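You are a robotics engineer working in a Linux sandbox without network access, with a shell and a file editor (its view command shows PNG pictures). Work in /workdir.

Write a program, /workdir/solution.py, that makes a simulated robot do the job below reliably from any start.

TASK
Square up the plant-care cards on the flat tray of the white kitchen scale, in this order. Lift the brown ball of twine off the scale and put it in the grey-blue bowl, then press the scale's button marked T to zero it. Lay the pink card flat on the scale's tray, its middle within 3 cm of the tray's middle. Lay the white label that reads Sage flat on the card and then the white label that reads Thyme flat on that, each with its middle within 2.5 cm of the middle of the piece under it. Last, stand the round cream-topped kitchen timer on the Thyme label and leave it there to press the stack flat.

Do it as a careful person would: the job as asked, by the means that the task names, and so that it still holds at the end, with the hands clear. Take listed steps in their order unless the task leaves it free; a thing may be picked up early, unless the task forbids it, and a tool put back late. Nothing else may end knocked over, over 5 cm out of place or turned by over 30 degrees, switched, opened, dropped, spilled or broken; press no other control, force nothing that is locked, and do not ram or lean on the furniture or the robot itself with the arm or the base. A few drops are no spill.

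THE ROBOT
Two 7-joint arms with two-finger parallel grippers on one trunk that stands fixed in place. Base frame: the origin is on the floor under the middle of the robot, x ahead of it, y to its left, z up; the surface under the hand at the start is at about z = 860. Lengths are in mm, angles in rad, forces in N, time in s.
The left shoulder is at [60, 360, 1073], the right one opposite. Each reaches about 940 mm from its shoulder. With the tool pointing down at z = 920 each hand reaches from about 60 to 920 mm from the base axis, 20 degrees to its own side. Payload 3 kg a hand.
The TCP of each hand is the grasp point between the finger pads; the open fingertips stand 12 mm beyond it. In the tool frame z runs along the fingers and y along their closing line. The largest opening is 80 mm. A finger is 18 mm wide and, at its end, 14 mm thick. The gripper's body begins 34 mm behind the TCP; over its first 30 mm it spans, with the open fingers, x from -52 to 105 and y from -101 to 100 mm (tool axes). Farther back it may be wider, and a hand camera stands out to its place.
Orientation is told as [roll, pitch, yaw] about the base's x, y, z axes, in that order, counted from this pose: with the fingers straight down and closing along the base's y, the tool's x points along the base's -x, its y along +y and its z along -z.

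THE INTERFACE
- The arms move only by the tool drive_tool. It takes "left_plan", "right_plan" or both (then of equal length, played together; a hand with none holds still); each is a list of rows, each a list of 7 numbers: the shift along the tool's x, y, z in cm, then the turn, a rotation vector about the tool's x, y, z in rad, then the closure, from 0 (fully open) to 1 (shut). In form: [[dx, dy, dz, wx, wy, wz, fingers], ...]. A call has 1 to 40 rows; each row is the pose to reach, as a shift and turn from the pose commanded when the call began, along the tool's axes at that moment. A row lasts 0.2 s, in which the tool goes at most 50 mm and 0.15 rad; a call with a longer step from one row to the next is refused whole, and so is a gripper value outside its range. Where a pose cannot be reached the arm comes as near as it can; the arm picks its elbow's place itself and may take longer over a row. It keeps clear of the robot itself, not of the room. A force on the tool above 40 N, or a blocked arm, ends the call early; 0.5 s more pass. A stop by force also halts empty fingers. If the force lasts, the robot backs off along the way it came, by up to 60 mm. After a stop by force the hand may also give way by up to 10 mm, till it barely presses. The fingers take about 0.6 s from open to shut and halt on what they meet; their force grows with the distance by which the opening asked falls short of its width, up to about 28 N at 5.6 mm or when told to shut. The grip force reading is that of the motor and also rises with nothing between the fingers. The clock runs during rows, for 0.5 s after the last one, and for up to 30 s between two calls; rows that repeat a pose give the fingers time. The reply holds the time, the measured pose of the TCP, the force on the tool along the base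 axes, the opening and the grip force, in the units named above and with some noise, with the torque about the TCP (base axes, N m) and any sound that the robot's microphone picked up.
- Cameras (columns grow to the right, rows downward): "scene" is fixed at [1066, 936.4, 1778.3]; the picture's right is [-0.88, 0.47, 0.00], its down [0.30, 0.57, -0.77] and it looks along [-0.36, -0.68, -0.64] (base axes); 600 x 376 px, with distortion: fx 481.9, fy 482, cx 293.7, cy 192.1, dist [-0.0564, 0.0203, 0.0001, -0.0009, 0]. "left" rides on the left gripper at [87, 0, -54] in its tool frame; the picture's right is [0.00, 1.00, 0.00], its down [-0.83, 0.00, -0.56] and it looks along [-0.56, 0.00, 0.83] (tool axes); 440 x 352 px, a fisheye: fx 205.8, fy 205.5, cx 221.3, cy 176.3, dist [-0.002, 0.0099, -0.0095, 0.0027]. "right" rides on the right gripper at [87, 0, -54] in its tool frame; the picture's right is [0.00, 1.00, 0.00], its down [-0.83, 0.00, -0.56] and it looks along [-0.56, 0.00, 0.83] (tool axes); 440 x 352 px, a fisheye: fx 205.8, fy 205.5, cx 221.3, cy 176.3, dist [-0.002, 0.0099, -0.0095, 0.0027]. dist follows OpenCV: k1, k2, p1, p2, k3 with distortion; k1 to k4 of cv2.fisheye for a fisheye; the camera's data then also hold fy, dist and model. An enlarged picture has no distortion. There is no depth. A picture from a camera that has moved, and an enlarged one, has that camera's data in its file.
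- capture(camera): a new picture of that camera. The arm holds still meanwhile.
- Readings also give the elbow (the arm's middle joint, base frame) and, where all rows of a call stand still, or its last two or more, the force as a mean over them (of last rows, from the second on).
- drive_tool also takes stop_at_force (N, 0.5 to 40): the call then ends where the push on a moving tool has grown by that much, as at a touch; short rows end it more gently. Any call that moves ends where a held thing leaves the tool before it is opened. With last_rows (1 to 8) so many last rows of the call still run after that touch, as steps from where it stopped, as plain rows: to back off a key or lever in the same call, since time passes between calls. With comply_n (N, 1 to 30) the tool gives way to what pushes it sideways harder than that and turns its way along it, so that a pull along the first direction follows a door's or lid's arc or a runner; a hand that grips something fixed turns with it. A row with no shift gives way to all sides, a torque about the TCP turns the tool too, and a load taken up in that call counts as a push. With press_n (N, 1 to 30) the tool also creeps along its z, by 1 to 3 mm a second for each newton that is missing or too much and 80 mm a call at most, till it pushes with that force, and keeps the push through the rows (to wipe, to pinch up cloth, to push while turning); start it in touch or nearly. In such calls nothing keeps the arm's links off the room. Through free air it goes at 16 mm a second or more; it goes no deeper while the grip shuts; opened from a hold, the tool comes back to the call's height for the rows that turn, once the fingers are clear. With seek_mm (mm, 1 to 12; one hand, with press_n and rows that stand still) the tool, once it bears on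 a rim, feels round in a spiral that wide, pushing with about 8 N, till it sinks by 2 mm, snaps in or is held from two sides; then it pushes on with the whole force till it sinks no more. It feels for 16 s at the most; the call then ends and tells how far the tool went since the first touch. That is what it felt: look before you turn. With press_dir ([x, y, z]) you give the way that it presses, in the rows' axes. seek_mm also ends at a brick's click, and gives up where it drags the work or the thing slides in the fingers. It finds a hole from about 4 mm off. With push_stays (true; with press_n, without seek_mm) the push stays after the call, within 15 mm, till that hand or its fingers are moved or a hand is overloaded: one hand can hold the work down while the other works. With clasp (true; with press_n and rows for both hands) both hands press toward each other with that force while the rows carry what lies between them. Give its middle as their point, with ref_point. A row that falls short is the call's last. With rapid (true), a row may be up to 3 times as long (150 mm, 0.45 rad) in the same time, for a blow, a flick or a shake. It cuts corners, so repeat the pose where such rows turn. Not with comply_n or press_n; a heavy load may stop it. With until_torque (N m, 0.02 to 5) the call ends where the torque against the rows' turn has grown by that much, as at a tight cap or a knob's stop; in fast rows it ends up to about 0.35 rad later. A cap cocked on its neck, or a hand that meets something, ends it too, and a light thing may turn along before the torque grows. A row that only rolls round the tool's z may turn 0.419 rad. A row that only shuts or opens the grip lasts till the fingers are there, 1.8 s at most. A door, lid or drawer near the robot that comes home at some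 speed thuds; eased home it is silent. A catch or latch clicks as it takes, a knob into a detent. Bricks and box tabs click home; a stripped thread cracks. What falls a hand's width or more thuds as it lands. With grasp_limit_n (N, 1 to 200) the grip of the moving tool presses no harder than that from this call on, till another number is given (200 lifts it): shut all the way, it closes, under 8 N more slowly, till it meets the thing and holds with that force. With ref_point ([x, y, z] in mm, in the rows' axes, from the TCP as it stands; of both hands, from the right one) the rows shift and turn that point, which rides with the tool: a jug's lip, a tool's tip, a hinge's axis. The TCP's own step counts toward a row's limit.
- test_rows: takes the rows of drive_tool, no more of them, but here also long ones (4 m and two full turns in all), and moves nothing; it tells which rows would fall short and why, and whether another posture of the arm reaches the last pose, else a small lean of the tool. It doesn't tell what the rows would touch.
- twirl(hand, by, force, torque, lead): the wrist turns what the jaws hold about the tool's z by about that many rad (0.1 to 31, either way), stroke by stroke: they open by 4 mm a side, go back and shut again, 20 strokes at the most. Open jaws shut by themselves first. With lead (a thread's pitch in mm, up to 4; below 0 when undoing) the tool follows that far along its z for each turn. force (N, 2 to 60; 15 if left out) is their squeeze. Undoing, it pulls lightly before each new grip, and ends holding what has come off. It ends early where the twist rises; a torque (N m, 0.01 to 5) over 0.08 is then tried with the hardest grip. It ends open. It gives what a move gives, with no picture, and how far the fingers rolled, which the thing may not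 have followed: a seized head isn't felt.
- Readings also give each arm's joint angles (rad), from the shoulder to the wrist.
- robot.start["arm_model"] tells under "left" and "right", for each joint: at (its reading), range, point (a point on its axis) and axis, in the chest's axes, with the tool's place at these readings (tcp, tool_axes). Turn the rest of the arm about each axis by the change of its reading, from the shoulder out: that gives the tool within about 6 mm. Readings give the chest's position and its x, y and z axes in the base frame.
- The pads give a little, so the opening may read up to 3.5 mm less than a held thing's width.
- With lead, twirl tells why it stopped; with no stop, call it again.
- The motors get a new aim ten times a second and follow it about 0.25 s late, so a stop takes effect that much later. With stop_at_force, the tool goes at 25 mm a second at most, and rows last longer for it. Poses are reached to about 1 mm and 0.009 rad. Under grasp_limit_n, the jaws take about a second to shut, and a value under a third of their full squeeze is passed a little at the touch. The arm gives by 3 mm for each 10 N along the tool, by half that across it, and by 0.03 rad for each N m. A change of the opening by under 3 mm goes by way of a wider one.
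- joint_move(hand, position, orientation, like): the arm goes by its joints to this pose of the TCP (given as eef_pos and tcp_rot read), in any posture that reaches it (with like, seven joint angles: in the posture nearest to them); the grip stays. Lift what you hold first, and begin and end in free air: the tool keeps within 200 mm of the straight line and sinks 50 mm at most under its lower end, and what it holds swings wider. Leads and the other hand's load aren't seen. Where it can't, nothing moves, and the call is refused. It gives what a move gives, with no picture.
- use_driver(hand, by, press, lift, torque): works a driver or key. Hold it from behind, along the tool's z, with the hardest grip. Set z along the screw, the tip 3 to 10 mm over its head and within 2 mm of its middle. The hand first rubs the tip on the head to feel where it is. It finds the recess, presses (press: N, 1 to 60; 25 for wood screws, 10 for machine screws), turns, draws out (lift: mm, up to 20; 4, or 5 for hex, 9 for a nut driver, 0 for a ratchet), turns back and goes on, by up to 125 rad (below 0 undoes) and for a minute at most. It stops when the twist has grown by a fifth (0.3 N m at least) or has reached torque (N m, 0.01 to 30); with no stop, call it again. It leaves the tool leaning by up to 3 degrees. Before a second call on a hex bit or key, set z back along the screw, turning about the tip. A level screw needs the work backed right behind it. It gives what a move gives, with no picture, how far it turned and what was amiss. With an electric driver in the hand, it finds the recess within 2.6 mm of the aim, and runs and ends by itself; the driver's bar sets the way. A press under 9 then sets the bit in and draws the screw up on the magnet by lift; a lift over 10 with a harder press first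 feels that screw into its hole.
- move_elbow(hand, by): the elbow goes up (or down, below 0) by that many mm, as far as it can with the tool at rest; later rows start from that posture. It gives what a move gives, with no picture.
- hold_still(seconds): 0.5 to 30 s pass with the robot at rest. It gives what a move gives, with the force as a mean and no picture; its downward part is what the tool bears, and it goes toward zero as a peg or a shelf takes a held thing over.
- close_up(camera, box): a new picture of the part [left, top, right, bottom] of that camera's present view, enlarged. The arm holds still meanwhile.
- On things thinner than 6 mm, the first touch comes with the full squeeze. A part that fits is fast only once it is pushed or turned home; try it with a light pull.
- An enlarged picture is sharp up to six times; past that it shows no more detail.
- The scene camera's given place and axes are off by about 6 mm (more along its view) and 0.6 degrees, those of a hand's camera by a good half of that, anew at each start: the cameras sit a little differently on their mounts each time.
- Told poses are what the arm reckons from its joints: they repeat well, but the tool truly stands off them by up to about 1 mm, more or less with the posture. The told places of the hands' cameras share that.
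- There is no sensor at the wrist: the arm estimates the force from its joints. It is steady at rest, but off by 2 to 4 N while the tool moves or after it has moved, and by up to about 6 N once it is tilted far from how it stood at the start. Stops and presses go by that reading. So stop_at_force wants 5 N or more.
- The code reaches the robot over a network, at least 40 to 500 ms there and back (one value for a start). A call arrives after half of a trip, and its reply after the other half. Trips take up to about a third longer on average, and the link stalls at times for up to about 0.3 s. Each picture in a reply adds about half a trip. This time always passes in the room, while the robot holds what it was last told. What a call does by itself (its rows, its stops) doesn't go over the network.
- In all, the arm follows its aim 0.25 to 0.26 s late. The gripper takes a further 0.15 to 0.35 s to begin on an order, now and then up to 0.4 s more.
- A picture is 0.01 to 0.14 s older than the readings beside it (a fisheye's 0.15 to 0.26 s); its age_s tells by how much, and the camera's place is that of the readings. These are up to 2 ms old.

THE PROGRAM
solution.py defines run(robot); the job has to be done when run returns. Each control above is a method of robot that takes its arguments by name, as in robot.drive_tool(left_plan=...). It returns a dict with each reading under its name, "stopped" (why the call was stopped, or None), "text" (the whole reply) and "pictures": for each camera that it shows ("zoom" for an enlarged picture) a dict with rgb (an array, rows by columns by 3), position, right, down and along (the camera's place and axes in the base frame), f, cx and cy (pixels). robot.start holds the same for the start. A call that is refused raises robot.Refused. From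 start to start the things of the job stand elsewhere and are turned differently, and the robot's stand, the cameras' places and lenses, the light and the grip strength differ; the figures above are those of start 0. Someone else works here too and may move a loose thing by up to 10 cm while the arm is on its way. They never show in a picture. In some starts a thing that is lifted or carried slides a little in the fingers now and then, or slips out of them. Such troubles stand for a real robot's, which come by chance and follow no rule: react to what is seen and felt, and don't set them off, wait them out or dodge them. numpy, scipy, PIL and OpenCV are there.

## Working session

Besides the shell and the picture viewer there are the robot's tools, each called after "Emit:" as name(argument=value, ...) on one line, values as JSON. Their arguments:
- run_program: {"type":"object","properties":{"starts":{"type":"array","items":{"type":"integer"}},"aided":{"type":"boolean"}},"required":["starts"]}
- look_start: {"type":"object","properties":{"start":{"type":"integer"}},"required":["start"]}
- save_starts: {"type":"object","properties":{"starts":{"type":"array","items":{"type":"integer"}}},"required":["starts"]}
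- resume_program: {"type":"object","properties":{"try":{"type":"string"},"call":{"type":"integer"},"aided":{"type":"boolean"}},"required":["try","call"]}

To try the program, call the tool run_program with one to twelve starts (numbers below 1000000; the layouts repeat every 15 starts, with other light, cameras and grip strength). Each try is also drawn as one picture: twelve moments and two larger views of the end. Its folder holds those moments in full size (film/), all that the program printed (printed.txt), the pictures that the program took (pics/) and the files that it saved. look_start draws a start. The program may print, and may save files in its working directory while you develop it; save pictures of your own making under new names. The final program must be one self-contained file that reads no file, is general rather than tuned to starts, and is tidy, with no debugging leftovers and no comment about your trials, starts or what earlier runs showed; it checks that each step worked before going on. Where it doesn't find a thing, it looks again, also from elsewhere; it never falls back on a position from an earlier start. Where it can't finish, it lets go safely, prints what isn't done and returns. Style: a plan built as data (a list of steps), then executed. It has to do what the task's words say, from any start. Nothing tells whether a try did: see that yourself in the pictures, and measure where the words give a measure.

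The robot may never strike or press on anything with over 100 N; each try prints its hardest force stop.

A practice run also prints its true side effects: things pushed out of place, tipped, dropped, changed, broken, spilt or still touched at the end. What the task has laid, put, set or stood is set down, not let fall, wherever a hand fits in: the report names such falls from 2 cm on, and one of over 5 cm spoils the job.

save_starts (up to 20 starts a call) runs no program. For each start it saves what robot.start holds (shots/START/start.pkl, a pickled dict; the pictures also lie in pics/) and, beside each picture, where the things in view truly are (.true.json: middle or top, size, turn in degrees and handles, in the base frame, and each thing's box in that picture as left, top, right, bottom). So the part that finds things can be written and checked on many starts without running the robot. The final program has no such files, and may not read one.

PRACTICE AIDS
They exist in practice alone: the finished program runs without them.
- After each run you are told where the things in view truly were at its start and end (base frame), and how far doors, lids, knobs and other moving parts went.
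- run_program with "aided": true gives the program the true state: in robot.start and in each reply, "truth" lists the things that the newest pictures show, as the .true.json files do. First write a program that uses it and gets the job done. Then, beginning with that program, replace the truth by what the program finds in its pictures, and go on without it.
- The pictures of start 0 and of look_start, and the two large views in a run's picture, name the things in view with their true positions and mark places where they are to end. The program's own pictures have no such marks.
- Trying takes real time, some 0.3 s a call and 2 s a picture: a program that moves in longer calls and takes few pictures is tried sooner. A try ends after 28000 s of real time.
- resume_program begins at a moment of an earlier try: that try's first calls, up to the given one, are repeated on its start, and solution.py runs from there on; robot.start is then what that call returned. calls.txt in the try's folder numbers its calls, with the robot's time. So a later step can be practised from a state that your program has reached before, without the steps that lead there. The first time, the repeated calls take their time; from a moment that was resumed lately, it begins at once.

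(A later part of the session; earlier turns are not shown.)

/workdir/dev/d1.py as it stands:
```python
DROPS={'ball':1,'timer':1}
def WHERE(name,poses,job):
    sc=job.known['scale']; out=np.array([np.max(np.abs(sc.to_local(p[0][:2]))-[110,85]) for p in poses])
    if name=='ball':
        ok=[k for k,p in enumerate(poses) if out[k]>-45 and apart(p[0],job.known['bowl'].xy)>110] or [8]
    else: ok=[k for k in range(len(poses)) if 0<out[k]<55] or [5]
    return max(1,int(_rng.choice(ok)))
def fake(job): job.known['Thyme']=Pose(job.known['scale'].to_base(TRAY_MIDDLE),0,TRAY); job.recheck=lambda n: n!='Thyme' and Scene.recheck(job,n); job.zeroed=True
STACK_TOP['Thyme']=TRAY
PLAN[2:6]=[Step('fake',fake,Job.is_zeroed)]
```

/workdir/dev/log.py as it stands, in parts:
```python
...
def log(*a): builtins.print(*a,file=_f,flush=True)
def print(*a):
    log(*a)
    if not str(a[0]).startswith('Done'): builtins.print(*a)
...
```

Emit:
run_program(starts=[45,46,47,49,50,51,53,57], aided=true)

```text
start 45: the program ran to its end; ended at 353 s after 192 calls; force stops 0; side effects: timer tipped; picture: runs/019_start45/film.png
truly, at the start (base frame, mm): ball of twine middle [710.0, -60.0, 913.0], turned -90.0 degrees; soaking bowl middle [805.0, 149.0, 890.0], turned -165.0 degrees; kitchen scale tare button middle [604.0, -115.0, 879.0], slid to -0.0 (shut 0.0, open 2.0); index card middle [695.0, -253.0, 861.0], turned 0.0 degrees; kitchen scale pan top [708.0, -60.0, 878.0], turned -90.0 degrees; sage plant label middle [605.0, 100.0, 861.0], turned 0.0 degrees; thyme plant label middle [691.0, 334.0, 861.0], turned 0.0 degrees; kitchen timer middle [809.0, -301.0, 877.0], turned 170.0 degrees; dial middle [809.0, -301.0, 908.0], turned to 0.0 degrees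 (shut 0.0, open 355.0); kitchen scale middle [690.0, -60.0, 869.0], turned -90.0 degrees; mini pumpkin middle [911.0, -360.0, 893.0], turned -166.0 degrees; mini pumpkin middle [960.0, -190.0, 893.0], turned -27.0 degrees
truly, at the end (base frame, mm): ball of twine middle [802.0, 156.0, 901.0], turned 165.0 degrees; soaking bowl middle [805.0, 149.0, 890.0], turned -165.0 degrees; kitchen scale tare button middle [604.0, -115.0, 879.0], slid to -0.0 (shut 0.0, open 2.0); index card middle [693.0, -253.0, 861.0], turned -3.0 degrees; kitchen scale pan top [708.0, -60.0, 878.0], turned -90.0 degrees; sage plant label middle [605.0, 100.0, 861.0], turned 0.0 degrees; thyme plant label middle [691.0, 334.0, 861.0], turned 0.0 degrees; kitchen timer middle [730.0, -199.0, 891.0], turned 172.0 degrees; dial middle [726.0, -229.0, 892.0], turned to 0.0 degrees (shut 0.0, open 355.0); kitchen scale middle [690.0, -60.0, 869.0], turned -90.0 degrees
truly, parts that move: kitchen scale tare button slides from 0 (shut) to 2 (open) mm: -0 at the start, -0 to -0 on the way, -0 at the end; dial turns from 0 (shut) to 355 (open) degrees: 0 at the start, 0 to 0 on the way, 0 at the end; wire vine sprig turns from 0 (shut) to 80 (open) degrees: 0 at the start, 0 to 0 on the way, 0 at the end; wire vine sprig turns from 0 (shut) to 80 (open) degrees: 0 at the start, 0 to 0 on the way, 0 at the end; wire vine sprig turns from 0 (shut) to 80 (open) degrees: 0 at the start, 0 to 0 on the way, 0 at the end; wire vine sprig turns from 0 (shut) to 80 (open) degrees: 0 at the start, 0 to 0 on the way, 0 at the end; wire vine sprig turns from 0 (shut) to 80 (open) degrees: 0 at the start, 0 to 0 on the way, 0 at the end; wire vine sprig turns from 0 (shut) to 80 (open) degrees: 0 at the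 start, 0 to 0 on the way, 0 at the end
While trying to put the ball of twine in the bowl: the ball slipped out of the fingers
While trying to stand the timer on the Thyme label: the timer slipped out of the fingers
Giving up: the timer cannot be found
Not done: stand the timer on the Thyme label

start 46: the program ran to its end; ended at 250 s after 122 calls; force stops 0; side effects: none; picture: runs/019_start46/film.png
truly, at the start (base frame, mm): ball of twine middle [710.0, -10.0, 913.0], turned -90.0 degrees; soaking bowl middle [799.0, 206.0, 890.0], turned 106.0 degrees; kitchen scale tare button middle [604.0, -65.0, 879.0], slid to -0.0 (shut 0.0, open 2.0); index card middle [699.0, -213.0, 861.0], turned 0.0 degrees; kitchen scale pan top [708.0, -10.0, 878.0], turned -90.0 degrees; sage plant label middle [624.0, 252.0, 861.0], turned 0.0 degrees; thyme plant label middle [679.0, 410.0, 861.0], turned 0.0 degrees; kitchen timer middle [808.0, -243.0, 877.0], turned -126.0 degrees; kitchen scale middle [690.0, -10.0, 869.0], turned -90.0 degrees; dial middle [808.0, -243.0, 908.0], turned to 0.0 degrees (shut 0.0, open 355.0)
truly, at the end (base frame, mm): ball of twine middle [790.0, 209.0, 899.0], turned -151.0 degrees; soaking bowl middle [799.0, 206.0, 890.0], turned 106.0 degrees; kitchen scale tare button middle [604.0, -65.0, 879.0], slid to -0.0 (shut 0.0, open 2.0); index card middle [699.0, -213.0, 861.0], turned 0.0 degrees; kitchen scale pan top [708.0, -10.0, 878.0], turned -90.0 degrees; sage plant label middle [624.0, 252.0, 861.0], turned 0.0 degrees; thyme plant label middle [679.0, 410.0, 861.0], turned 0.0 degrees; kitchen timer middle [718.0, -9.0, 895.0], turned -126.0 degrees
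truly, parts that move: kitchen scale tare button slides from 0 (shut) to 2 (open) mm: -0 at the start, -0 to -0 on the way, -0 at the end; dial turns from 0 (shut) to 355 (open) degrees: 0 at the start, 0 to 0 on the way, 0 at the end; wire vine sprig turns from 0 (shut) to 80 (open) degrees: 0 at the start, 0 to 0 on the way, 0 at the end; wire vine sprig turns from 0 (shut) to 80 (open) degrees: 0 at the start, 0 to 0 on the way, 0 at the end; wire vine sprig turns from 0 (shut) to 80 (open) degrees: 0 at the start, 0 to 0 on the way, 0 at the end; wire vine sprig turns from 0 (shut) to 80 (open) degrees: 0 at the start, 0 to 0 on the way, 0 at the end; wire vine sprig turns from 0 (shut) to 80 (open) degrees: 0 at the start, 0 to 0 on the way, 0 at the end; wire vine sprig turns from 0 (shut) to 80 (open) degrees: 0 at the start, 0 to 0 on the way, 0 at the end
While trying to put the ball of twine in the bowl: the ball slipped out of the fingers
While trying to stand the timer on the Thyme label: the timer slipped out of the fingers

start 47: the program ran to its end; ended at 194 s after 113 calls; force stops 0; side effects: none; picture: runs/019_start47/film.png
truly, at the start (base frame, mm): ball of twine middle [710.0, -10.0, 913.0], turned -90.0 degrees; soaking bowl middle [787.0, 211.0, 890.0], turned 66.0 degrees; kitchen scale tare button middle [604.0, -65.0, 879.0], slid to -0.0 (shut 0.0, open 2.0); index card middle [615.0, -264.0, 861.0], turned 0.0 degrees; kitchen scale pan top [708.0, -10.0, 878.0], turned -90.0 degrees; sage plant label middle [602.0, 251.0, 861.0], turned 0.0 degrees; thyme plant label middle [657.0, 429.0, 861.0], turned 0.0 degrees; kitchen timer middle [718.0, -145.0, 877.0], turned 173.0 degrees; dial middle [718.0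, -145.0, 908.0], turned to 0.0 degrees (shut 0.0, open 355.0); kitchen scale middle [690.0, -10.0, 869.0], turned -90.0 degrees; mini pumpkin middle [911.0, -310.0, 893.0], turned -166.0 degrees
truly, at the end (base frame, mm): ball of twine middle [766.0, 265.0, 899.0], turned -115.0 degrees; soaking bowl middle [776.0, 262.0, 890.0], turned 68.0 degrees; kitchen scale tare button middle [604.0, -65.0, 879.0], slid to -0.0 (shut 0.0, open 2.0); index card middle [615.0, -264.0, 861.0], turned 0.0 degrees; kitchen scale pan top [708.0, -10.0, 878.0], turned -90.0 degrees; sage plant label middle [602.0, 251.0, 861.0], turned 0.0 degrees; thyme plant label middle [657.0, 429.0, 861.0], turned 0.0 degrees; kitchen timer middle [719.0, -10.0, 895.0], turned 173.0 degrees
truly, parts that move: kitchen scale tare button slides from 0 (shut) to 2 (open) mm: -0 at the start, -0 to -0 on the way, -0 at the end; dial turns from 0 (shut) to 355 (open) degrees: 0 at the start, 0 to 0 on the way, 0 at the end; wire vine sprig turns from 0 (shut) to 80 (open) degrees: 0 at the start, 0 to 0 on the way, 0 at the end; wire vine sprig turns from 0 (shut) to 80 (open) degrees: 0 at the start, 0 to 0 on the way, 0 at the end; wire vine sprig turns from 0 (shut) to 80 (open) degrees: 0 at the start, 0 to 0 on the way, 0 at the end; wire vine sprig turns from 0 (shut) to 80 (open) degrees: 0 at the start, 0 to 0 on the way, 0 at the end; wire vine sprig turns from 0 (shut) to 80 (open) degrees: 0 at the start, 0 to 0 on the way, 0 at the end; wire vine sprig turns from 0 (shut) to 80 (open) degrees: 0 at the start, 0 to 0 on the way, 0 at the end
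While trying to put the ball of twine in the bowl: the ball slipped out of the fingers
While trying to stand the timer on the Thyme label: the timer slipped out of the fingers

start 49: the program ran to its end; ended at 347 s after 203 calls; force stops 2, the hardest at 40 N; side effects: twine on the floor; picture: runs/019_start49/film.png
truly, at the start (base frame, mm): ball of twine middle [710.0, -110.0, 913.0], turned -90.0 degrees; soaking bowl middle [802.0, 122.0, 890.0], turned 1.0 degrees; kitchen scale tare button middle [604.0, -165.0, 879.0], slid to -0.0 (shut 0.0, open 2.0); index card middle [669.0, -347.0, 861.0], turned 0.0 degrees; kitchen scale pan top [708.0, -110.0, 878.0], turned -90.0 degrees; sage plant label middle [656.0, 98.0, 861.0], turned 0.0 degrees; thyme plant label middle [631.0, 424.0, 861.0], turned 0.0 degrees; kitchen timer middle [758.0, -244.0, 877.0], turned 11.0 degrees; dial middle [758.0, -244.0, 908.0], turned to 0.0 degrees (shut 0.0, open 355.0); kitchen scale middle [690.0, -110.0, 869.0], turned -90.0 degrees; mini pumpkin middle [911.0, -410.0, 893.0], turned -166.0 degrees; mini pumpkin middle [960.0, -240.0, 893.0], turned -27.0 degrees
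truly, at the end (base frame, mm): ball of twine middle [-21.0, -354.0, 37.0], turned 16.0 degrees; soaking bowl middle [802.0, 123.0, 890.0], turned 1.0 degrees; kitchen scale tare button middle [604.0, -165.0, 879.0], slid to -0.0 (shut 0.0, open 2.0); index card middle [669.0, -347.0, 861.0], turned 0.0 degrees; kitchen scale pan top [708.0, -110.0, 878.0], turned -90.0 degrees; sage plant label middle [656.0, 98.0, 861.0], turned 0.0 degrees; thyme plant label middle [631.0, 424.0, 861.0], turned 0.0 degrees; kitchen timer middle [758.0, -244.0, 877.0], turned 11.0 degrees; dial middle [758.0, -244.0, 908.0], turned to 0.0 degrees (shut 0.0, open 355.0); kitchen scale middle [690.0, -110.0, 869.0], turned -90.0 degrees
truly, parts that move: kitchen scale tare button slides from 0 (shut) to 2 (open) mm: -0 at the start, -0 to -0 on the way, -0 at the end; dial turns from 0 (shut) to 355 (open) degrees: 0 at the start, 0 to 0 on the way, 0 at the end; wire vine sprig turns from 0 (shut) to 80 (open) degrees: 0 at the start, 0 to 0 on the way, 0 at the end; wire vine sprig turns from 0 (shut) to 80 (open) degrees: 0 at the start, 0 to 0 on the way, 0 at the end; wire vine sprig turns from 0 (shut) to 80 (open) degrees: 0 at the start, 0 to 0 on the way, 0 at the end; wire vine sprig turns from 0 (shut) to 80 (open) degrees: 0 at the start, 0 to 0 on the way, 0 at the end; wire vine sprig turns from 0 (shut) to 80 (open) degrees: 0 at the start, 0 to 0 on the way, 0 at the end; wire vine sprig turns from 0 (shut) to 80 (open) degrees: 0 at the start, 0 to 0 on the way, 0 at the end
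While trying to put the ball of twine in the bowl: the ball slipped out of the fingers
While trying to put the ball of twine in the bowl: the left hand was stopped on its way
While trying to put the ball of twine in the bowl: the left hand was stopped on its way
Giving up: the ball cannot be found
Not done: put the ball of twine in the bowl; fake; stand the timer on the Thyme label

start 50: the program ran to its end; ended at 347 s after 231 calls; force stops 0; side effects: timer tipped; picture: runs/019_start50/film.png
truly, at the start (base frame, mm): ball of twine middle [660.0, -60.0, 913.0], turned -90.0 degrees; soaking bowl middle [696.0, 177.0, 890.0], turned 16.0 degrees; kitchen scale tare button middle [554.0, -115.0, 879.0], slid to -0.0 (shut 0.0, open 2.0); index card middle [583.0, -267.0, 861.0], turned 0.0 degrees; kitchen scale pan top [658.0, -60.0, 878.0], turned -90.0 degrees; sage plant label middle [560.0, 121.0, 861.0], turned 0.0 degrees; thyme plant label middle [642.0, 455.0, 861.0], turned 0.0 degrees; kitchen timer middle [709.0, -266.0, 877.0], turned 146.0 degrees; kitchen scale middle [640.0, -60.0, 869.0], turned -90.0 degrees; dial middle [709.0, -266.0, 908.0], turned to 0.0 degrees (shut 0.0, open 355.0)
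truly, at the end (base frame, mm): ball of twine middle [688.0, 181.0, 900.0], turned 13.0 degrees; soaking bowl middle [696.0, 178.0, 890.0], turned 16.0 degrees; kitchen scale tare button middle [554.0, -115.0, 879.0], slid to -0.0 (shut 0.0, open 2.0); index card middle [583.0, -267.0, 861.0], turned 0.0 degrees; kitchen scale pan top [658.0, -60.0, 878.0], turned -90.0 degrees; sage plant label middle [560.0, 121.0, 861.0], turned 0.0 degrees; thyme plant label middle [642.0, 455.0, 861.0], turned 0.0 degrees; kitchen timer middle [677.0, -220.0, 891.0], turned -180.0 degrees; dial middle [677.0, -250.0, 891.0], turned to -0.0 degrees (shut 0.0, open 355.0); mini pumpkin middle [861.0, -360.0, 893.0], turned -166.0 degrees; kitchen scale middle [640.0, -60.0, 869.0], turned -90.0 degrees
truly, parts that move: kitchen scale tare button slides from 0 (shut) to 2 (open) mm: -0 at the start, -0 to -0 on the way, -0 at the end; dial turns from 0 (shut) to 355 (open) degrees: 0 at the start, 0 to 0 on the way, -0 at the end; wire vine sprig turns from 0 (shut) to 80 (open) degrees: 0 at the start, 0 to 0 on the way, 0 at the end; wire vine sprig turns from 0 (shut) to 80 (open) degrees: 0 at the start, 0 to 0 on the way, 0 at the end; wire vine sprig turns from 0 (shut) to 80 (open) degrees: 0 at the start, 0 to 0 on the way, 0 at the end; wire vine sprig turns from 0 (shut) to 80 (open) degrees: 0 at the start, 0 to 0 on the way, 0 at the end; wire vine sprig turns from 0 (shut) to 80 (open) degrees: 0 at the start, 0 to 0 on the way, 0 at the end; wire vine sprig turns from 0 (shut) to 80 (open) degrees: 0 at the start, 0 to 0 on the way, 0 at the end
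While trying to put the ball of twine in the bowl: the ball slipped out of the fingers
While trying to put the ball of twine in the bowl: the fingers do not get down beside the ball
While trying to put the ball of twine in the bowl: the fingers do not get down beside the ball
While trying to put the ball of twine in the bowl: the ball is no longer where it was
While trying to stand the timer on the Thyme label: the timer slipped out of the fingers
Giving up: the timer cannot be found
Not done: stand the timer on the Thyme label

start 51: the program ran to its end; ended at 230 s after 117 calls; force stops 0; side effects: none; picture: runs/019_start51/film.png
truly, at the start (base frame, mm): ball of twine middle [660.0, -60.0, 913.0], turned -90.0 degrees; soaking bowl middle [777.0, 158.0, 890.0], turned -8.0 degrees; kitchen scale tare button middle [554.0, -115.0, 879.0], slid to -0.0 (shut 0.0, open 2.0); index card middle [617.0, -260.0, 861.0], turned 0.0 degrees; kitchen scale pan top [658.0, -60.0, 878.0], turned -90.0 degrees; sage plant label middle [565.0, 198.0, 861.0], turned 0.0 degrees; thyme plant label middle [711.0, 375.0, 861.0], turned 0.0 degrees; kitchen timer middle [742.0, -310.0, 877.0], turned 46.0 degrees; dial middle [742.0, -310.0, 908.0], turned to 0.0 degrees (shut 0.0, open 355.0); kitchen scale middle [640.0, -60.0, 869.0], turned -90.0 degrees
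truly, at the end (base frame, mm): ball of twine middle [768.0, 162.0, 899.0], turned -117.0 degrees; soaking bowl middle [777.0, 158.0, 890.0], turned -8.0 degrees; kitchen scale tare button middle [554.0, -115.0, 879.0], slid to -0.0 (shut 0.0, open 2.0); index card middle [617.0, -260.0, 861.0], turned 0.0 degrees; kitchen scale pan top [658.0, -60.0, 878.0], turned -90.0 degrees; sage plant label middle [565.0, 198.0, 861.0], turned 0.0 degrees; thyme plant label middle [711.0, 375.0, 861.0], turned 0.0 degrees; kitchen timer middle [666.0, -60.0, 895.0], turned 46.0 degrees; dial middle [666.0, -60.0, 926.0], turned to 0.0 degrees (shut 0.0, open 355.0); mini pumpkin middle [861.0, -360.0, 893.0], turned -166.0 degrees; kitchen scale middle [640.0, -60.0, 869.0], turned -90.0 degrees
truly, parts that move: kitchen scale tare button slides from 0 (shut) to 2 (open) mm: -0 at the start, -0 to -0 on the way, -0 at the end; dial turns from 0 (shut) to 355 (open) degrees: 0 at the start, 0 to 0 on the way, 0 at the end; wire vine sprig turns from 0 (shut) to 80 (open) degrees: 0 at the start, 0 to 0 on the way, 0 at the end; wire vine sprig turns from 0 (shut) to 80 (open) degrees: 0 at the start, 0 to 0 on the way, 0 at the end; wire vine sprig turns from 0 (shut) to 80 (open) degrees: 0 at the start, 0 to 0 on the way, 0 at the end; wire vine sprig turns from 0 (shut) to 80 (open) degrees: 0 at the start, 0 to 0 on the way, 0 at the end; wire vine sprig turns from 0 (shut) to 80 (open) degrees: 0 at the start, 0 to 0 on the way, 0 at the end; wire vine sprig turns from 0 (shut) to 80 (open) degrees: 0 at the start, 0 to 0 on the way, 0 at the end
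While trying to put the ball of twine in the bowl: the ball slipped out of the fingers
While trying to stand the timer on the Thyme label: the timer slipped out of the fingers

start 53: the program ran to its end; ended at 346 s after 207 calls; force stops 0; side effects: timer tipped; picture: runs/019_start53/film.png
truly, at the start (base frame, mm): ball of twine middle [760.0, -60.0, 913.0], turned -90.0 degrees; soaking bowl middle [776.0, 278.0, 890.0], turned -89.0 degrees; kitchen scale tare button middle [654.0, -115.0, 879.0], slid to -0.0 (shut 0.0, open 2.0); index card middle [739.0, -311.0, 861.0], turned 0.0 degrees; kitchen scale pan top [758.0, -60.0, 878.0], turned -90.0 degrees; sage plant label middle [690.0, 120.0, 861.0], turned 0.0 degrees; thyme plant label middle [757.0, 454.0, 861.0], turned 0.0 degrees; kitchen timer middle [773.0, -210.0, 877.0], turned 39.0 degrees; dial middle [773.0, -210.0, 908.0], turned to 0.0 degrees (shut 0.0, open 355.0); kitchen scale middle [740.0, -60.0, 869.0], turned -90.0 degrees
truly, at the end (base frame, mm): ball of twine middle [765.0, 280.0, 899.0], turned -33.0 degrees; soaking bowl middle [776.0, 278.0, 890.0], turned -89.0 degrees; kitchen scale tare button middle [654.0, -115.0, 879.0], slid to -0.0 (shut 0.0, open 2.0); index card middle [739.0, -311.0, 861.0], turned 0.0 degrees; kitchen scale pan top [758.0, -60.0, 878.0], turned -90.0 degrees; sage plant label middle [690.0, 120.0, 861.0], turned 0.0 degrees; thyme plant label middle [757.0, 454.0, 861.0], turned 0.0 degrees; kitchen timer middle [785.0, -231.0, 891.0], turned 21.0 degrees; dial middle [796.0, -260.0, 891.0], turned to 0.1 degrees (shut 0.0, open 355.0)
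truly, parts that move: kitchen scale tare button slides from 0 (shut) to 2 (open) mm: -0 at the start, -0 to -0 on the way, -0 at the end; dial turns from 0 (shut) to 355 (open) degrees: 0 at the start, 0 to 0.1 on the way, 0.1 at the end; wire vine sprig turns from 0 (shut) to 80 (open) degrees: 0 at the start, 0 to 0 on the way, 0 at the end; wire vine sprig turns from 0 (shut) to 80 (open) degrees: 0 at the start, 0 to 0 on the way, 0 at the end; wire vine sprig turns from 0 (shut) to 80 (open) degrees: 0 at the start, 0 to 0 on the way, 0 at the end; wire vine sprig turns from 0 (shut) to 80 (open) degrees: 0 at the start, 0 to 0 on the way, 0 at the end; wire vine sprig turns from 0 (shut) to 80 (open) degrees: 0 at the start, 0 to 0 on the way, 0 at the end; wire vine sprig turns from 0 (shut) to 80 (open) degrees: 0 at the start, 0 to 0 on the way, 0 at the end
While trying to put the ball of twine in the bowl: the ball slipped out of the fingers
While trying to put the ball of twine in the bowl: the ball slipped out of the fingers
While trying to stand the timer on the Thyme label: the timer slipped out of the fingers
Giving up: the timer cannot be found
Not done: stand the timer on the Thyme label

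start 57: the program ran to its end; ended at 202 s after 117 calls; force stops 0; side effects: none; picture: runs/019_start57/film.png
truly, at the start (base frame, mm): ball of twine middle [760.0, -10.0, 913.0], turned -90.0 degrees; soaking bowl middle [840.0, 180.0, 890.0], turned -90.0 degrees; kitchen scale tare button middle [654.0, -65.0, 879.0], slid to -0.0 (shut 0.0, open 2.0); index card middle [721.0, -177.0, 861.0], turned 0.0 degrees; kitchen scale pan top [758.0, -10.0, 878.0], turned -90.0 degrees; sage plant label middle [699.0, 289.0, 861.0], turned 0.0 degrees; thyme plant label middle [768.0, 379.0, 861.0], turned 0.0 degrees; kitchen timer middle [872.0, -172.0, 877.0], turned 135.0 degrees; kitchen scale middle [740.0, -10.0, 869.0], turned -90.0 degrees; dial middle [872.0, -172.0, 908.0], turned to 0.0 degrees (shut 0.0, open 355.0)
truly, at the end (base frame, mm): ball of twine middle [832.0, 182.0, 899.0], turned -21.0 degrees; soaking bowl middle [840.0, 180.0, 890.0], turned -90.0 degrees; kitchen scale tare button middle [654.0, -65.0, 879.0], slid to -0.0 (shut 0.0, open 2.0); index card middle [721.0, -177.0, 861.0], turned 0.0 degrees; kitchen scale pan top [758.0, -10.0, 878.0], turned -90.0 degrees; sage plant label middle [699.0, 289.0, 861.0], turned 0.0 degrees; thyme plant label middle [768.0, 379.0, 861.0], turned 0.0 degrees; kitchen timer middle [769.0, -10.0, 895.0], turned 128.0 degrees
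truly, parts that move: kitchen scale tare button slides from 0 (shut) to 2 (open) mm: -0 at the start, -0 to -0 on the way, -0 at the end; dial turns from 0 (shut) to 355 (open) degrees: 0 at the start, 0 to 0.1 on the way, 0.1 at the end; wire vine sprig turns from 0 (shut) to 80 (open) degrees: 0 at the start, 0 to 0 on the way, 0 at the end; wire vine sprig turns from 0 (shut) to 80 (open) degrees: 0 at the start, 0 to 0 on the way, 0 at the end; wire vine sprig turns from 0 (shut) to 80 (open) degrees: 0 at the start, 0 to 0 on the way, 0 at the end; wire vine sprig turns from 0 (shut) to 80 (open) degrees: 0 at the start, 0 to 0 on the way, 0 at the end; wire vine sprig turns from 0 (shut) to 80 (open) degrees: 0 at the start, 0 to 0 on the way, 0 at the end; wire vine sprig turns from 0 (shut) to 80 (open) degrees: 0 at the start, 0 to 0 on the way, 0 at the end
While trying to put the ball of twine in the bowl: the ball slipped out of the fingers
While trying to stand the timer on the Thyme label: the timer slipped out of the fingers
```

```bash
cd /workdir
for s in 45 46 47 49 50 51 53 57; do echo == $s; grep -E "DROP|TRUTH|still|drive|grip |^While" runs/019_start$s/log.txt | cut -c1-170; done; echo; sed -n 5,24p runs/019_start49/log.txt | cut -c1-200;  sed -n 5,22p runs/019_start47/log.txt | cut -c1-200
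```

```text
== 45
    grip ball gap 72.8 f 40.3 at [710.5 -59.7 920.8] t 84.0 cpu 0.0
DROP ball at [742.9  20.9 977.8] gap now 0.0
   TRUTH ball of twine [660.0, 80.0, 897.0] tilt 98 yaw -162.0
While trying to put the ball of twine in the bowl: the ball slipped out of the fingers
    drive left t 118.7 [658.9  81.7 905.2] goal [658.4  82.2 902. ] ang 0.003 gap 71.2 F [ 0.1 -2.2  8.7]  []
    grip ball gap 71.2 f 39.3 at [658.9  81.7 905.2] t 118.7 cpu 0.0
    drive left t 125.7 [794.4 154.7 977.5] goal [795.8 153.2 980.2] ang 0.005 gap 71.2 F [ 1.7 -0.9 -0.4]  []
    grip timer gap 61.6 f 40.1 at [ 807.8 -299.7  894.5] t 162.9 cpu 0.0
DROP timer at [ 749.5 -146.2  957.3] gap now 0.0
   TRUTH kitchen timer [730.0, -199.0, 891.0] tilt 89 yaw 172.0
While trying to stand the timer on the Thyme label: the timer slipped out of the fingers
    drive right t 255.1 [ 961.4 -274.7 1003.6] goal [1007.5 -308.8  995. ] ang 0.106 gap 14.0 F [-0.3  1.6 -0.3]  []
    drive right t 263.2 [868.9 -33.6 994.6] goal [993.6 138.5 995. ] ang 0.337 gap 14.0 F [-0.9  0.4 -1.9]  []
    drive right t 265.5 [870.1 -32.9 995.7] goal [1010.7   92.4  995. ] ang 0.313 gap 14.0 F [-0.6  0.3 -1.8]  []
    drive right t 330.9 [ 831.3    5.  1030.5] goal [1010.7   84.8  995. ] ang 0.374 gap 14.0 F [-1.   0.8 -0.2]  []
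    drive right t 333.4 [ 832.1    5.9 1029.9] goal [993.1 138.  995. ] ang 0.373 gap 14.0 F [-0.9  0.3  0. ]  []
    drive right t 347.2 [ 973.6 -291.7  994.5] goal [ 981. -289.  995.] ang 0.012 gap 14.0 F [-1.5  0.8  0.1]  []
== 46
    grip ball gap 73.0 f 21.9 at [636.7 -15.6 920.6] t 94.4 cpu 0.0
DROP ball at [721.9 110.  977.6] gap now 0.0
   TRUTH ball of twine [723.0, 110.0, 895.0] tilt 0 yaw -73.0
While trying to put the ball of twine in the bowl: the ball slipped out of the fingers
    grip ball gap 72.9 f 21.7 at [722.6 109.1 901.7] t 132.1 cpu 0.0
    grip timer gap 61.0 f 21.5 at [ 807.9 -242.8  894.3] t 180.1 cpu 0.0
DROP timer at [ 772.1 -149.5  950.1] gap now 0.0
   TRUTH kitchen timer [773.0, -146.0, 877.0] tilt 0 yaw -126.0
While trying to stand the timer on the Thyme label: the timer slipped out of the fingers
    grip timer gap 61.0 f 21.6 at [ 772.4 -146.3  893.7] t 218.9 cpu 0.0
== 47
    grip ball gap 72.5 f 40.9 at [709.7 -10.5 920.2] t 75.3 cpu 0.0
DROP ball at [723.2  34.2 977.2] gap now 0.0
   TRUTH ball of twine [725.0, 38.0, 913.0] tilt 0 yaw -87.0
While trying to put the ball of twine in the bowl: the ball slipped out of the fingers
    grip ball gap 72.6 f 40.3 at [724.7  36.7 919.9] t 104.4 cpu 0.0
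    grip timer gap 61.1 f 41.0 at [ 717.3 -146.   893.9] t 145.1 cpu 0.0
DROP timer at [ 717.3 -146.   931.7] gap now 0.0
   TRUTH kitchen timer [718.0, -146.0, 877.0] tilt 0 yaw 173.0
While trying to stand the timer on the Thyme label: the timer slipped out of the fingers
    grip timer gap 61.6 f 40.6 at [ 716.8 -147.1  893.5] t 167.9 cpu 0.0
== 49
    grip ball gap 72.9 f 44.0 at [ 709.5 -109.2  919.9] t 81.0 cpu 0.0
DROP ball at [743.4 -13.9 976.9] gap now 0.0
   TRUTH ball of twine [19.0, -319.0, 37.0] tilt 81 yaw -128.0
While trying to put the ball of twine in the bowl: the ball slipped out of the fingers
    drive left t 159.1 [ 794.2  -98.6 1031.4] goal [1048.4 -522.6  995. ] ang 0.459 gap 0.0 F [ 1.6  0.6 -0.6]  []
    drive left t 161.4 [ 789.8 -110.7 1030.6] goal [ 677.7 -515.4  995. ] ang 0.618 gap 0.0 F [ 0.1 -0.3  1. ]  []
    drive left t 163.4 [ 788.1 -114.2 1030.6] goal [ 750.4 -537.2  995. ] ang 0.574 gap 0.0 F [1.2 0.1 1.6]  []
    drive left t 167.3 [ 624.3 -326.5 1007.7] goal [ 533.4 -444.8  995. ] ang 0.243 gap 0.0 F [1.2 1.1 0.3] stopped in row 11 (left hand): the force on the tool passed it
While trying to put the ball of twine in the bowl: the left hand was stopped on its way
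    drive left t 177.6 [ 720.7 -121.9 1010.7] goal [1048.4 -522.6  995. ] ang 0.575 gap 0.0 F [0.1 1.5 1.2]  []
    drive left t 179.7 [ 718.8 -128.5 1011.1] goal [ 677.7 -515.4  995. ] ang 0.644 gap 0.0 F [-0.8 -0.3  1.6]  []
    drive left t 181.8 [ 717.7 -132.8 1010.8] goal [ 750.4 -537.2  995. ] ang 0.612 gap 0.0 F [0.5 0.4 0.6]  []
    drive left t 185.3 [ 609.4 -327.2  999.9] goal [ 533.4 -444.8  995. ] ang 0.235 gap 0.0 F [20.3 16.9 -2.6]  []
    drive left t 187.7 [ 603.8 -306.5 1003.2] goal [ 620.  240. 1200.] ang 0.940 gap 0.0 F [-0.3  1.1  1.7] stopped in row 4 (right hand): the force on the tool passed it
While trying to put the ball of twine in the bowl: the left hand was stopped on its way
    drive right t 225.1 [ 567.8 -254.  1155. ] goal [ 580. -260. 1150.] ang 0.058 gap 80.1 F [-0.2 -0.6  0.2]  []
    drive left t 257.1 [ 776.1 -137.1 1029.6] goal [ 978.9 -524.9  995. ] ang 0.425 gap 0.0 F [0.5 0.6 0.4]  []
    drive left t 259.4 [ 776.5 -137.8 1030.4] goal [ 907.1 -517.7  995. ] ang 0.451 gap 0.0 F [ 0.7 -0.2  0.9]  []
    drive left t 265.6 [ 551.2 -274.4  993.4] goal [ 550.3 -410.2  995. ] ang 0.572 gap 0.0 F [-0.6  4.7 -2.6]  []
    drive left t 268.7 [ 512.4 -140.3  997.3] goal [ 515.9 -140.4  995. ] ang 0.016 gap 0.0 F [ 0.  -0.1  1. ]  []
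    drive left t 331.5 [ 795.2  -99.2 1033.1] goal [1047.5 -522.9  995. ] ang 0.446 gap 0.0 F [ 0.1 -0.6  0.7]  []
    drive left t 333.6 [ 791.  -108.7 1032.2] goal [ 674.6 -518.2  995. ] ang 0.619 gap 0.0 F [1.  0.7 0. ]  []
    drive left t 335.7 [ 788.7 -118.2 1031.2] goal [ 749.  -537.3  995. ] ang 0.561 gap 0.0 F [-0.2  0.7  1.9]  []
    drive left t 338.1 [ 768.  -159.4 1027.2] goal [ 603.6 -520.6  995. ] ang 0.584 gap 0.0 F [-1.2  1.1 -0.1]  []
    drive left t 340.1 [ 767.7 -160.3 1026.8] goal [ 817.6 -535.3  995. ] ang 0.453 gap 0.0 F [-1.1  0.3  0.6]  []
== 50
    grip ball gap 73.2 f 21.2 at [659.6 -60.5 920.2] t 77.3 cpu 0.0
DROP ball at [668.1  17.  977.2] gap now 0.0
   TRUTH ball of twine [664.0, 58.0, 902.0] tilt 56 yaw -70.0
While trying to put the ball of twine in the bowl: the ball slipped out of the fingers
While trying to put the ball of twine in the bowl: the fingers do not get down beside the ball
While trying to put the ball of twine in the bowl: the fingers do not get down beside the ball
While trying to put the ball of twine in the bowl: the ball is no longer where it was
    grip ball gap 76.5 f 20.6 at [663.7  60.6 902.5] t 153.8 cpu 0.0
    grip timer gap 61.5 f 20.7 at [ 709.4 -265.7  894.2] t 194.3 cpu 0.0
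DROP timer at [ 688.  -159.2  957.3] gap now 0.0
   TRUTH kitchen timer [677.0, -220.0, 891.0] tilt 90 yaw -180.0
While trying to stand the timer on the Thyme label: the timer slipped out of the fingers
    drive right t 275.2 [727.3 167.  995.3] goal [943.6 137.7 995. ] ang 0.453 gap 14.0 F [-0.9  0.1  0.8]  []
    drive right t 276.9 [735.7 162.  993.8] goal [961.9  95.7 995. ] ang 0.451 gap 14.0 F [-1.5  1.7  0.9]  []
    drive right t 336.7 [734.8 170.  994. ] goal [943.1 136.9 995. ] ang 0.415 gap 14.0 F [-0.8  0.9  0.9]  []
    drive right t 338.4 [737.8 168.  994.6] goal [960.2  89.3 995. ] ang 0.425 gap 14.0 F [-1.5  1.7  1.3]  []
== 51
    grip ball gap 72.9 f 43.3 at [658.8 -59.9 920.1] t 87.5 cpu 0.0
DROP ball at [686.9  -2.7 977.1] gap now 0.0
   TRUTH ball of twine [690.0, 0.0, 913.0] tilt 0 yaw -85.0
While trying to put the ball of twine in the bowl: the ball slipped out of the fingers
    grip ball gap 72.2 f 44.0 at [689.8   0.4 919.9] t 122.3 cpu 0.0
    grip timer gap 61.4 f 44.5 at [ 741.6 -310.   893.8] t 168.0 cpu 0.0
DROP timer at [ 708.3 -198.8  939.3] gap now 0.0
   TRUTH kitchen timer [707.0, -197.0, 877.0] tilt 0 yaw 46.0
While trying to stand the timer on the Thyme label: the timer slipped out of the fingers
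    grip timer gap 61.5 f 44.0 at [ 706.6 -196.3  893.9] t 203.2 cpu 0.0
== 53
    grip ball gap 72.9 f 26.3 at [758.8 -59.8 920.5] t 81.1 cpu 0.0
DROP ball at [759.6 -12.5 977.5] gap now 0.0
   TRUTH ball of twine [760.0, -13.0, 913.0] tilt 0 yaw -87.0
While trying to put the ball of twine in the bowl: the ball slipped out of the fingers
    grip ball gap 72.6 f 25.7 at [758.4 -14.1 919.7] t 110.5 cpu 0.0
    drive left t 116.3 [760.9 113.6 977.3] goal [764.5 278.9 976.7] ang 0.238 gap 0.0 F [-0.3  0.3 -0.2] stopped in row 26 (left hand): the held thing left the tool; the 
While trying to put the ball of twine in the bowl: the ball slipped out of the fingers
    grip ball gap 72.4 f 25.8 at [761.6  78.6 901.9] t 137.9 cpu 0.0
    grip timer gap 61.0 f 26.1 at [ 772.7 -209.   894.3] t 180.7 cpu 0.0
DROP timer at [ 771.5 -170.3  957.3] gap now 0.0
   TRUTH kitchen timer [785.0, -231.0, 891.0] tilt 90 yaw 21.0
While trying to stand the timer on the Thyme label: the timer slipped out of the fingers
    drive right t 261.8 [ 921.7 -108.8 1007.3] goal [ 970.1 -120.9  995. ] ang 0.146 gap 14.0 F [-0.5 -0.3  0.8]  []
    drive right t 263.8 [ 929.7 -126.8 1007.8] goal [1024.9 -307.   995. ] ang 0.246 gap 14.0 F [-0.5  0.  -1.6]  []
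    drive right t 265.8 [ 934.2 -125.8 1003. ] goal [ 953.4 -117.3  995. ] ang 0.096 gap 14.0 F [-0.2 -0.9  0.3]  []
    drive right t 267.7 [ 933.6 -125.  1003. ] goal [1058.6   88.8  995. ] ang 0.183 gap 14.0 F [-0.6 -1.2  0.5]  []
    drive right t 269.7 [ 933.4 -124.2 1002.8] goal [1044.5  137.3  995. ] ang 0.223 gap 14.0 F [-0.4 -0.8  0.8]  []
    drive right t 326.6 [ 807.7  -29.5 1045.6] goal [1053.9   80.6  995. ] ang 0.531 gap 14.0 F [ 0.3 -0.2 -1.3]  []
    drive right t 329.7 [ 907.6 -157.8 1022.5] goal [1029.1 -310.5  995. ] ang 0.352 gap 14.0 F [ 0.9 -0.5 -1.4]  []
    drive right t 331.7 [ 907.7 -155.  1022.9] goal [1046.3  136.9  995. ] ang 0.357 gap 14.0 F [ 0.5 -0.4 -1.6]  []
    drive right t 340.9 [ 962.8 -306.   993.9] goal [1023.6 -281.3  995. ] ang 0.112 gap 14.0 F [-0.7 -1.6 -2.6]  []
== 57
    grip ball gap 72.3 f 28.1 at [759.6  -8.2 920.4] t 76.2 cpu 0.0
DROP ball at [791.6  80.2 977.4] gap now 0.0
   TRUTH ball of twine [785.0, 52.0, 913.0] tilt 0 yaw -77.0
While trying to put the ball of twine in the bowl: the ball slipped out of the fingers
    grip ball gap 72.3 f 28.0 at [784.5  53.9 919.8] t 105.8 cpu 0.0
    grip timer gap 61.7 f 28.2 at [ 872.2 -170.8  894.4] t 147.3 cpu 0.0
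DROP timer at [ 833.7 -111.1  957.3] gap now 0.0
   TRUTH kitchen timer [833.0, -170.0, 877.0] tilt 0 yaw 128.0
While trying to stand the timer on the Thyme label: the timer slipped out of the fingers
    grip timer gap 61.7 f 27.6 at [ 832.8 -169.6  894.3] t 176.4 cpu 0.0

    inspect ball lead (708.5,-108.2) yaw 0.0 base 878 s 4.93 -> (709.9,-109.6) yaw 0.0 base 878 s 0.84 t 72.2 cpu 0.0
    confirm (709.9,-109.6) yaw 0.0 base 878 s 0.84 -> (709.2,-109.6) yaw 0.0 base 878 s 0.59
    grip ball gap 72.9 f 44.0 at [ 709.5 -109.2  919.9] t 81.0 cpu 0.0
DROP ball at [743.4 -13.9 976.9] gap now 0.0
   TRUTH ball of twine [19.0, -319.0, 37.0] tilt 81 yaw -128.0
While trying to put the ball of twine in the bowl: the ball slipped out of the fingers
    inspect bowl lead (804.3,121.8) yaw 0.0 base 860 s 0.74 -> (804.5,123.4) yaw 0.0 base 860 s 0.81 t 92.3 cpu 0.0
    inspect ball lead (709.9,-109.6) yaw 0.0 base 878 s 0.84 -> None t 96.2 cpu 0.0
    survey [array([ 3.4,  0.4,  3.4, -2.6,  2.6, -1.2]), array([ 0.3,  0.9, -3.3,  4. , 10.9, -3.7])] cpu 0.1
    inspect scale lead (689.0,-109.6) yaw 0.0 base 860 s 0.97 -> (689.2,-109.7) yaw 0.0 base 860 s 0.96 t 147.1 cpu 0.5
    drive left t 159.1 [ 794.2  -98.6 1031.4] goal [1048.4 -522.6  995. ] ang 0.459 gap 0.0 F [ 1.6  0.6 -0.6]  []
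    inspect ball lead (1048.4,-522.6) yaw 0.0 base 860 s 1.18 -> None t 159.1 cpu 0.0
    drive left t 161.4 [ 789.8 -110.7 1030.6] goal [ 677.7 -515.4  995. ] ang 0.618 gap 0.0 F [ 0.1 -0.3  1. ]  []
    inspect ball lead (677.7,-515.4) yaw 0.0 base 860 s 1.01 -> None t 161.4 cpu 0.0
    drive left t 163.4 [ 788.1 -114.2 1030.6] goal [ 750.4 -537.2  995. ] ang 0.574 gap 0.0 F [1.2 0.1 1.6]  []
    inspect ball lead (750.4,-537.2) yaw 0.0 base 860 s 0.90 -> None t 163.4 cpu 0.0
    drive left t 167.3 [ 624.3 -326.5 1007.7] goal [ 533.4 -444.8  995. ] ang 0.243 gap 0.0 F [1.2 1.1 0.3] stopped in row 11 (left hand): the force on the tool passed its limit at 40 N (the readings 
   ! inspect Trouble('the left hand was stopped on its way')
While trying to put the ball of twine in the bowl: the left hand was stopped on its way
    inspect bowl lead (804.5,123.4) yaw 0.0 base 860 s 0.81 -> (804.3,123.4) yaw 0.0 base 860 s 0.78 t 171.5 cpu 0.0
    inspect ball lead (707.0,-8.6) yaw 0.0 base 878 s 5.98 -> (709.4,-10.6) yaw 0.0 base 878 s 0.80 t 67.7 cpu 0.1
    confirm (709.4,-10.6) yaw 0.0 base 878 s 0.80 -> (707.3,-10.5) yaw 0.0 base 878 s 0.57
    grip ball gap 72.5 f 40.9 at [709.7 -10.5 920.2] t 75.3 cpu 0.0
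DROP ball at [723.2  34.2 977.2] gap now 0.0
   TRUTH ball of twine [725.0, 38.0, 913.0] tilt 0 yaw -87.0
While trying to put the ball of twine in the bowl: the ball slipped out of the fingers
    inspect bowl lead (788.7,210.6) yaw 0.0 base 860 s 0.93 -> None t 84.7 cpu 0.0
    inspect bowl lead (776.6,261.7) yaw 0.0 base 860 s 5.49 -> (777.4,262.1) yaw 0.0 base 860 s 0.94 t 86.9 cpu 0.0
    inspect ball lead (709.4,-10.6) yaw 0.0 base 878 s 0.80 -> None t 90.4 cpu 0.0
    inspect ball lead (723.9,36.7) yaw 0.0 base 878 s 10.00 -> (724.7,37.1) yaw 0.0 base 878 s 0.89 t 92.7 cpu 0.1
    inspect ball lead (724.7,37.1) yaw 0.0 base 878 s 0.89 -> (724.5,36.7) yaw 0.0 base 878 s 0.98 t 95.8 cpu 0.1
    confirm (724.5,36.7) yaw 0.0 base 878 s 0.98 -> (723.5,36.0) yaw 0.0 base 878 s 0.57
    grip ball gap 72.6 f 40.3 at [724.7  36.7 919.9] t 104.4 cpu 0.0
    confirm (777.4,262.1) yaw 0.0 base 860 s 0.94 -> (776.8,261.0) yaw 0.0 base 860 s 0.59
    touch exp 905.9 at [766.  263.8 905.9] gap 72.6 t 122.1 cpu 0.0
    inspect bowl lead (777.4,262.1) yaw 0.0 base 860 s 0.94 -> (777.5,262.0) yaw 0.0 base 860 s 0.94 t 127.4 cpu 0.0
    inspect ball lead (765.5,263.7) yaw 0.0 base 864 s 0.00 -> (765.4,264.2) yaw 0.0 base 864 s 0.93 t 129.4 cpu 0.1
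Done: put the ball of twine in the bowl
```

```bash
cd /workdir && python3 - <<'E'
import glob,re
for f in sorted(glob.glob('/workdir/runs/01[2349]_*/log.txt')):
    L=open(f).read().split('\n'); out=[]
    for i,l in enumerate(L):
        m=re.match(r'\s+inspect (\w+) lead .* s ([\d.]+) -> None t ([\d.]+)',l)
        if m and not (m[1] in('Sage','Thyme') and float(m[2])>1.01): out.append((m[1],m[2],m[3]))
    if out: print(f.split('/')[-2],out[:4])
E
```

```text
012_start2 [('ball', '6.30', '82.6')]
012_start3 [('Sage', '1.00', '282.2')]
012_start5 [('timer', '1.00', '373.4')]
013_start12 [('Sage', '1.00', '336.4')]
013_start30 [('Thyme', '1.00', '328.3')]
013_start7 [('Thyme', '1.00', '327.9')]
014_start32 [('ball', '0.88', '88.1')]
014_start42 [('card', '0.00', '252.3'), ('card', '11.00', '255.5'), ('card', '0.71', '258.5'), ('card', '0.62', '261.5')]
019_start45 [('ball', '0.97', '99.1'), ('timer', '0.94', '180.0'), ('timer', '1.82', '183.3'), ('timer', '1.69', '186.7')]
019_start46 [('ball', '6.02', '79.0'), ('ball', '0.93', '111.8'), ('timer', '0.99', '195.8')]
019_start47 [('bowl', '0.93', '84.7'), ('ball', '0.80', '90.4')]
019_start49 [('ball', '0.84', '96.2'), ('ball', '1.18', '159.1'), ('ball', '1.01', '161.4'), ('ball', '0.90', '163.4')]
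019_start50 [('ball', '0.90', '90.4'), ('timer', '1.00', '207.8'), ('timer', '0.87', '210.9'), ('timer', '0.75', '213.5')]
019_start51 [('ball', '0.87', '103.0'), ('timer', '1.00', '183.2')]
019_start53 [('ball', '0.99', '122.7'), ('timer', '1.00', '193.3'), ('timer', '1.61', '195.7'), ('timer', '1.55', '198.8')]
019_start57 [('ball', '0.88', '89.7'), ('timer', '1.00', '160.1')]
```

```bash
cd /workdir && wc -l src/*.py && cat dev/build.sh
```

```text
  134 src/a_view.py
  282 src/b_find.py
  211 src/c_arm.py
  190 src/d_scene.py
  348 src/e_job.py
 1165 total
#!/bin/bash
cd /workdir; cat src/*.py > solution.py; [ "$1" = final ] || cat dev/log.py $@ >> solution.py; python3 -m pyflakes solution.py 2>/dev/null; (cd /tmp; python3 -c "import runpy; runpy.run_path(\"/workdir/solution.py\")"); wc -l solution.py
```

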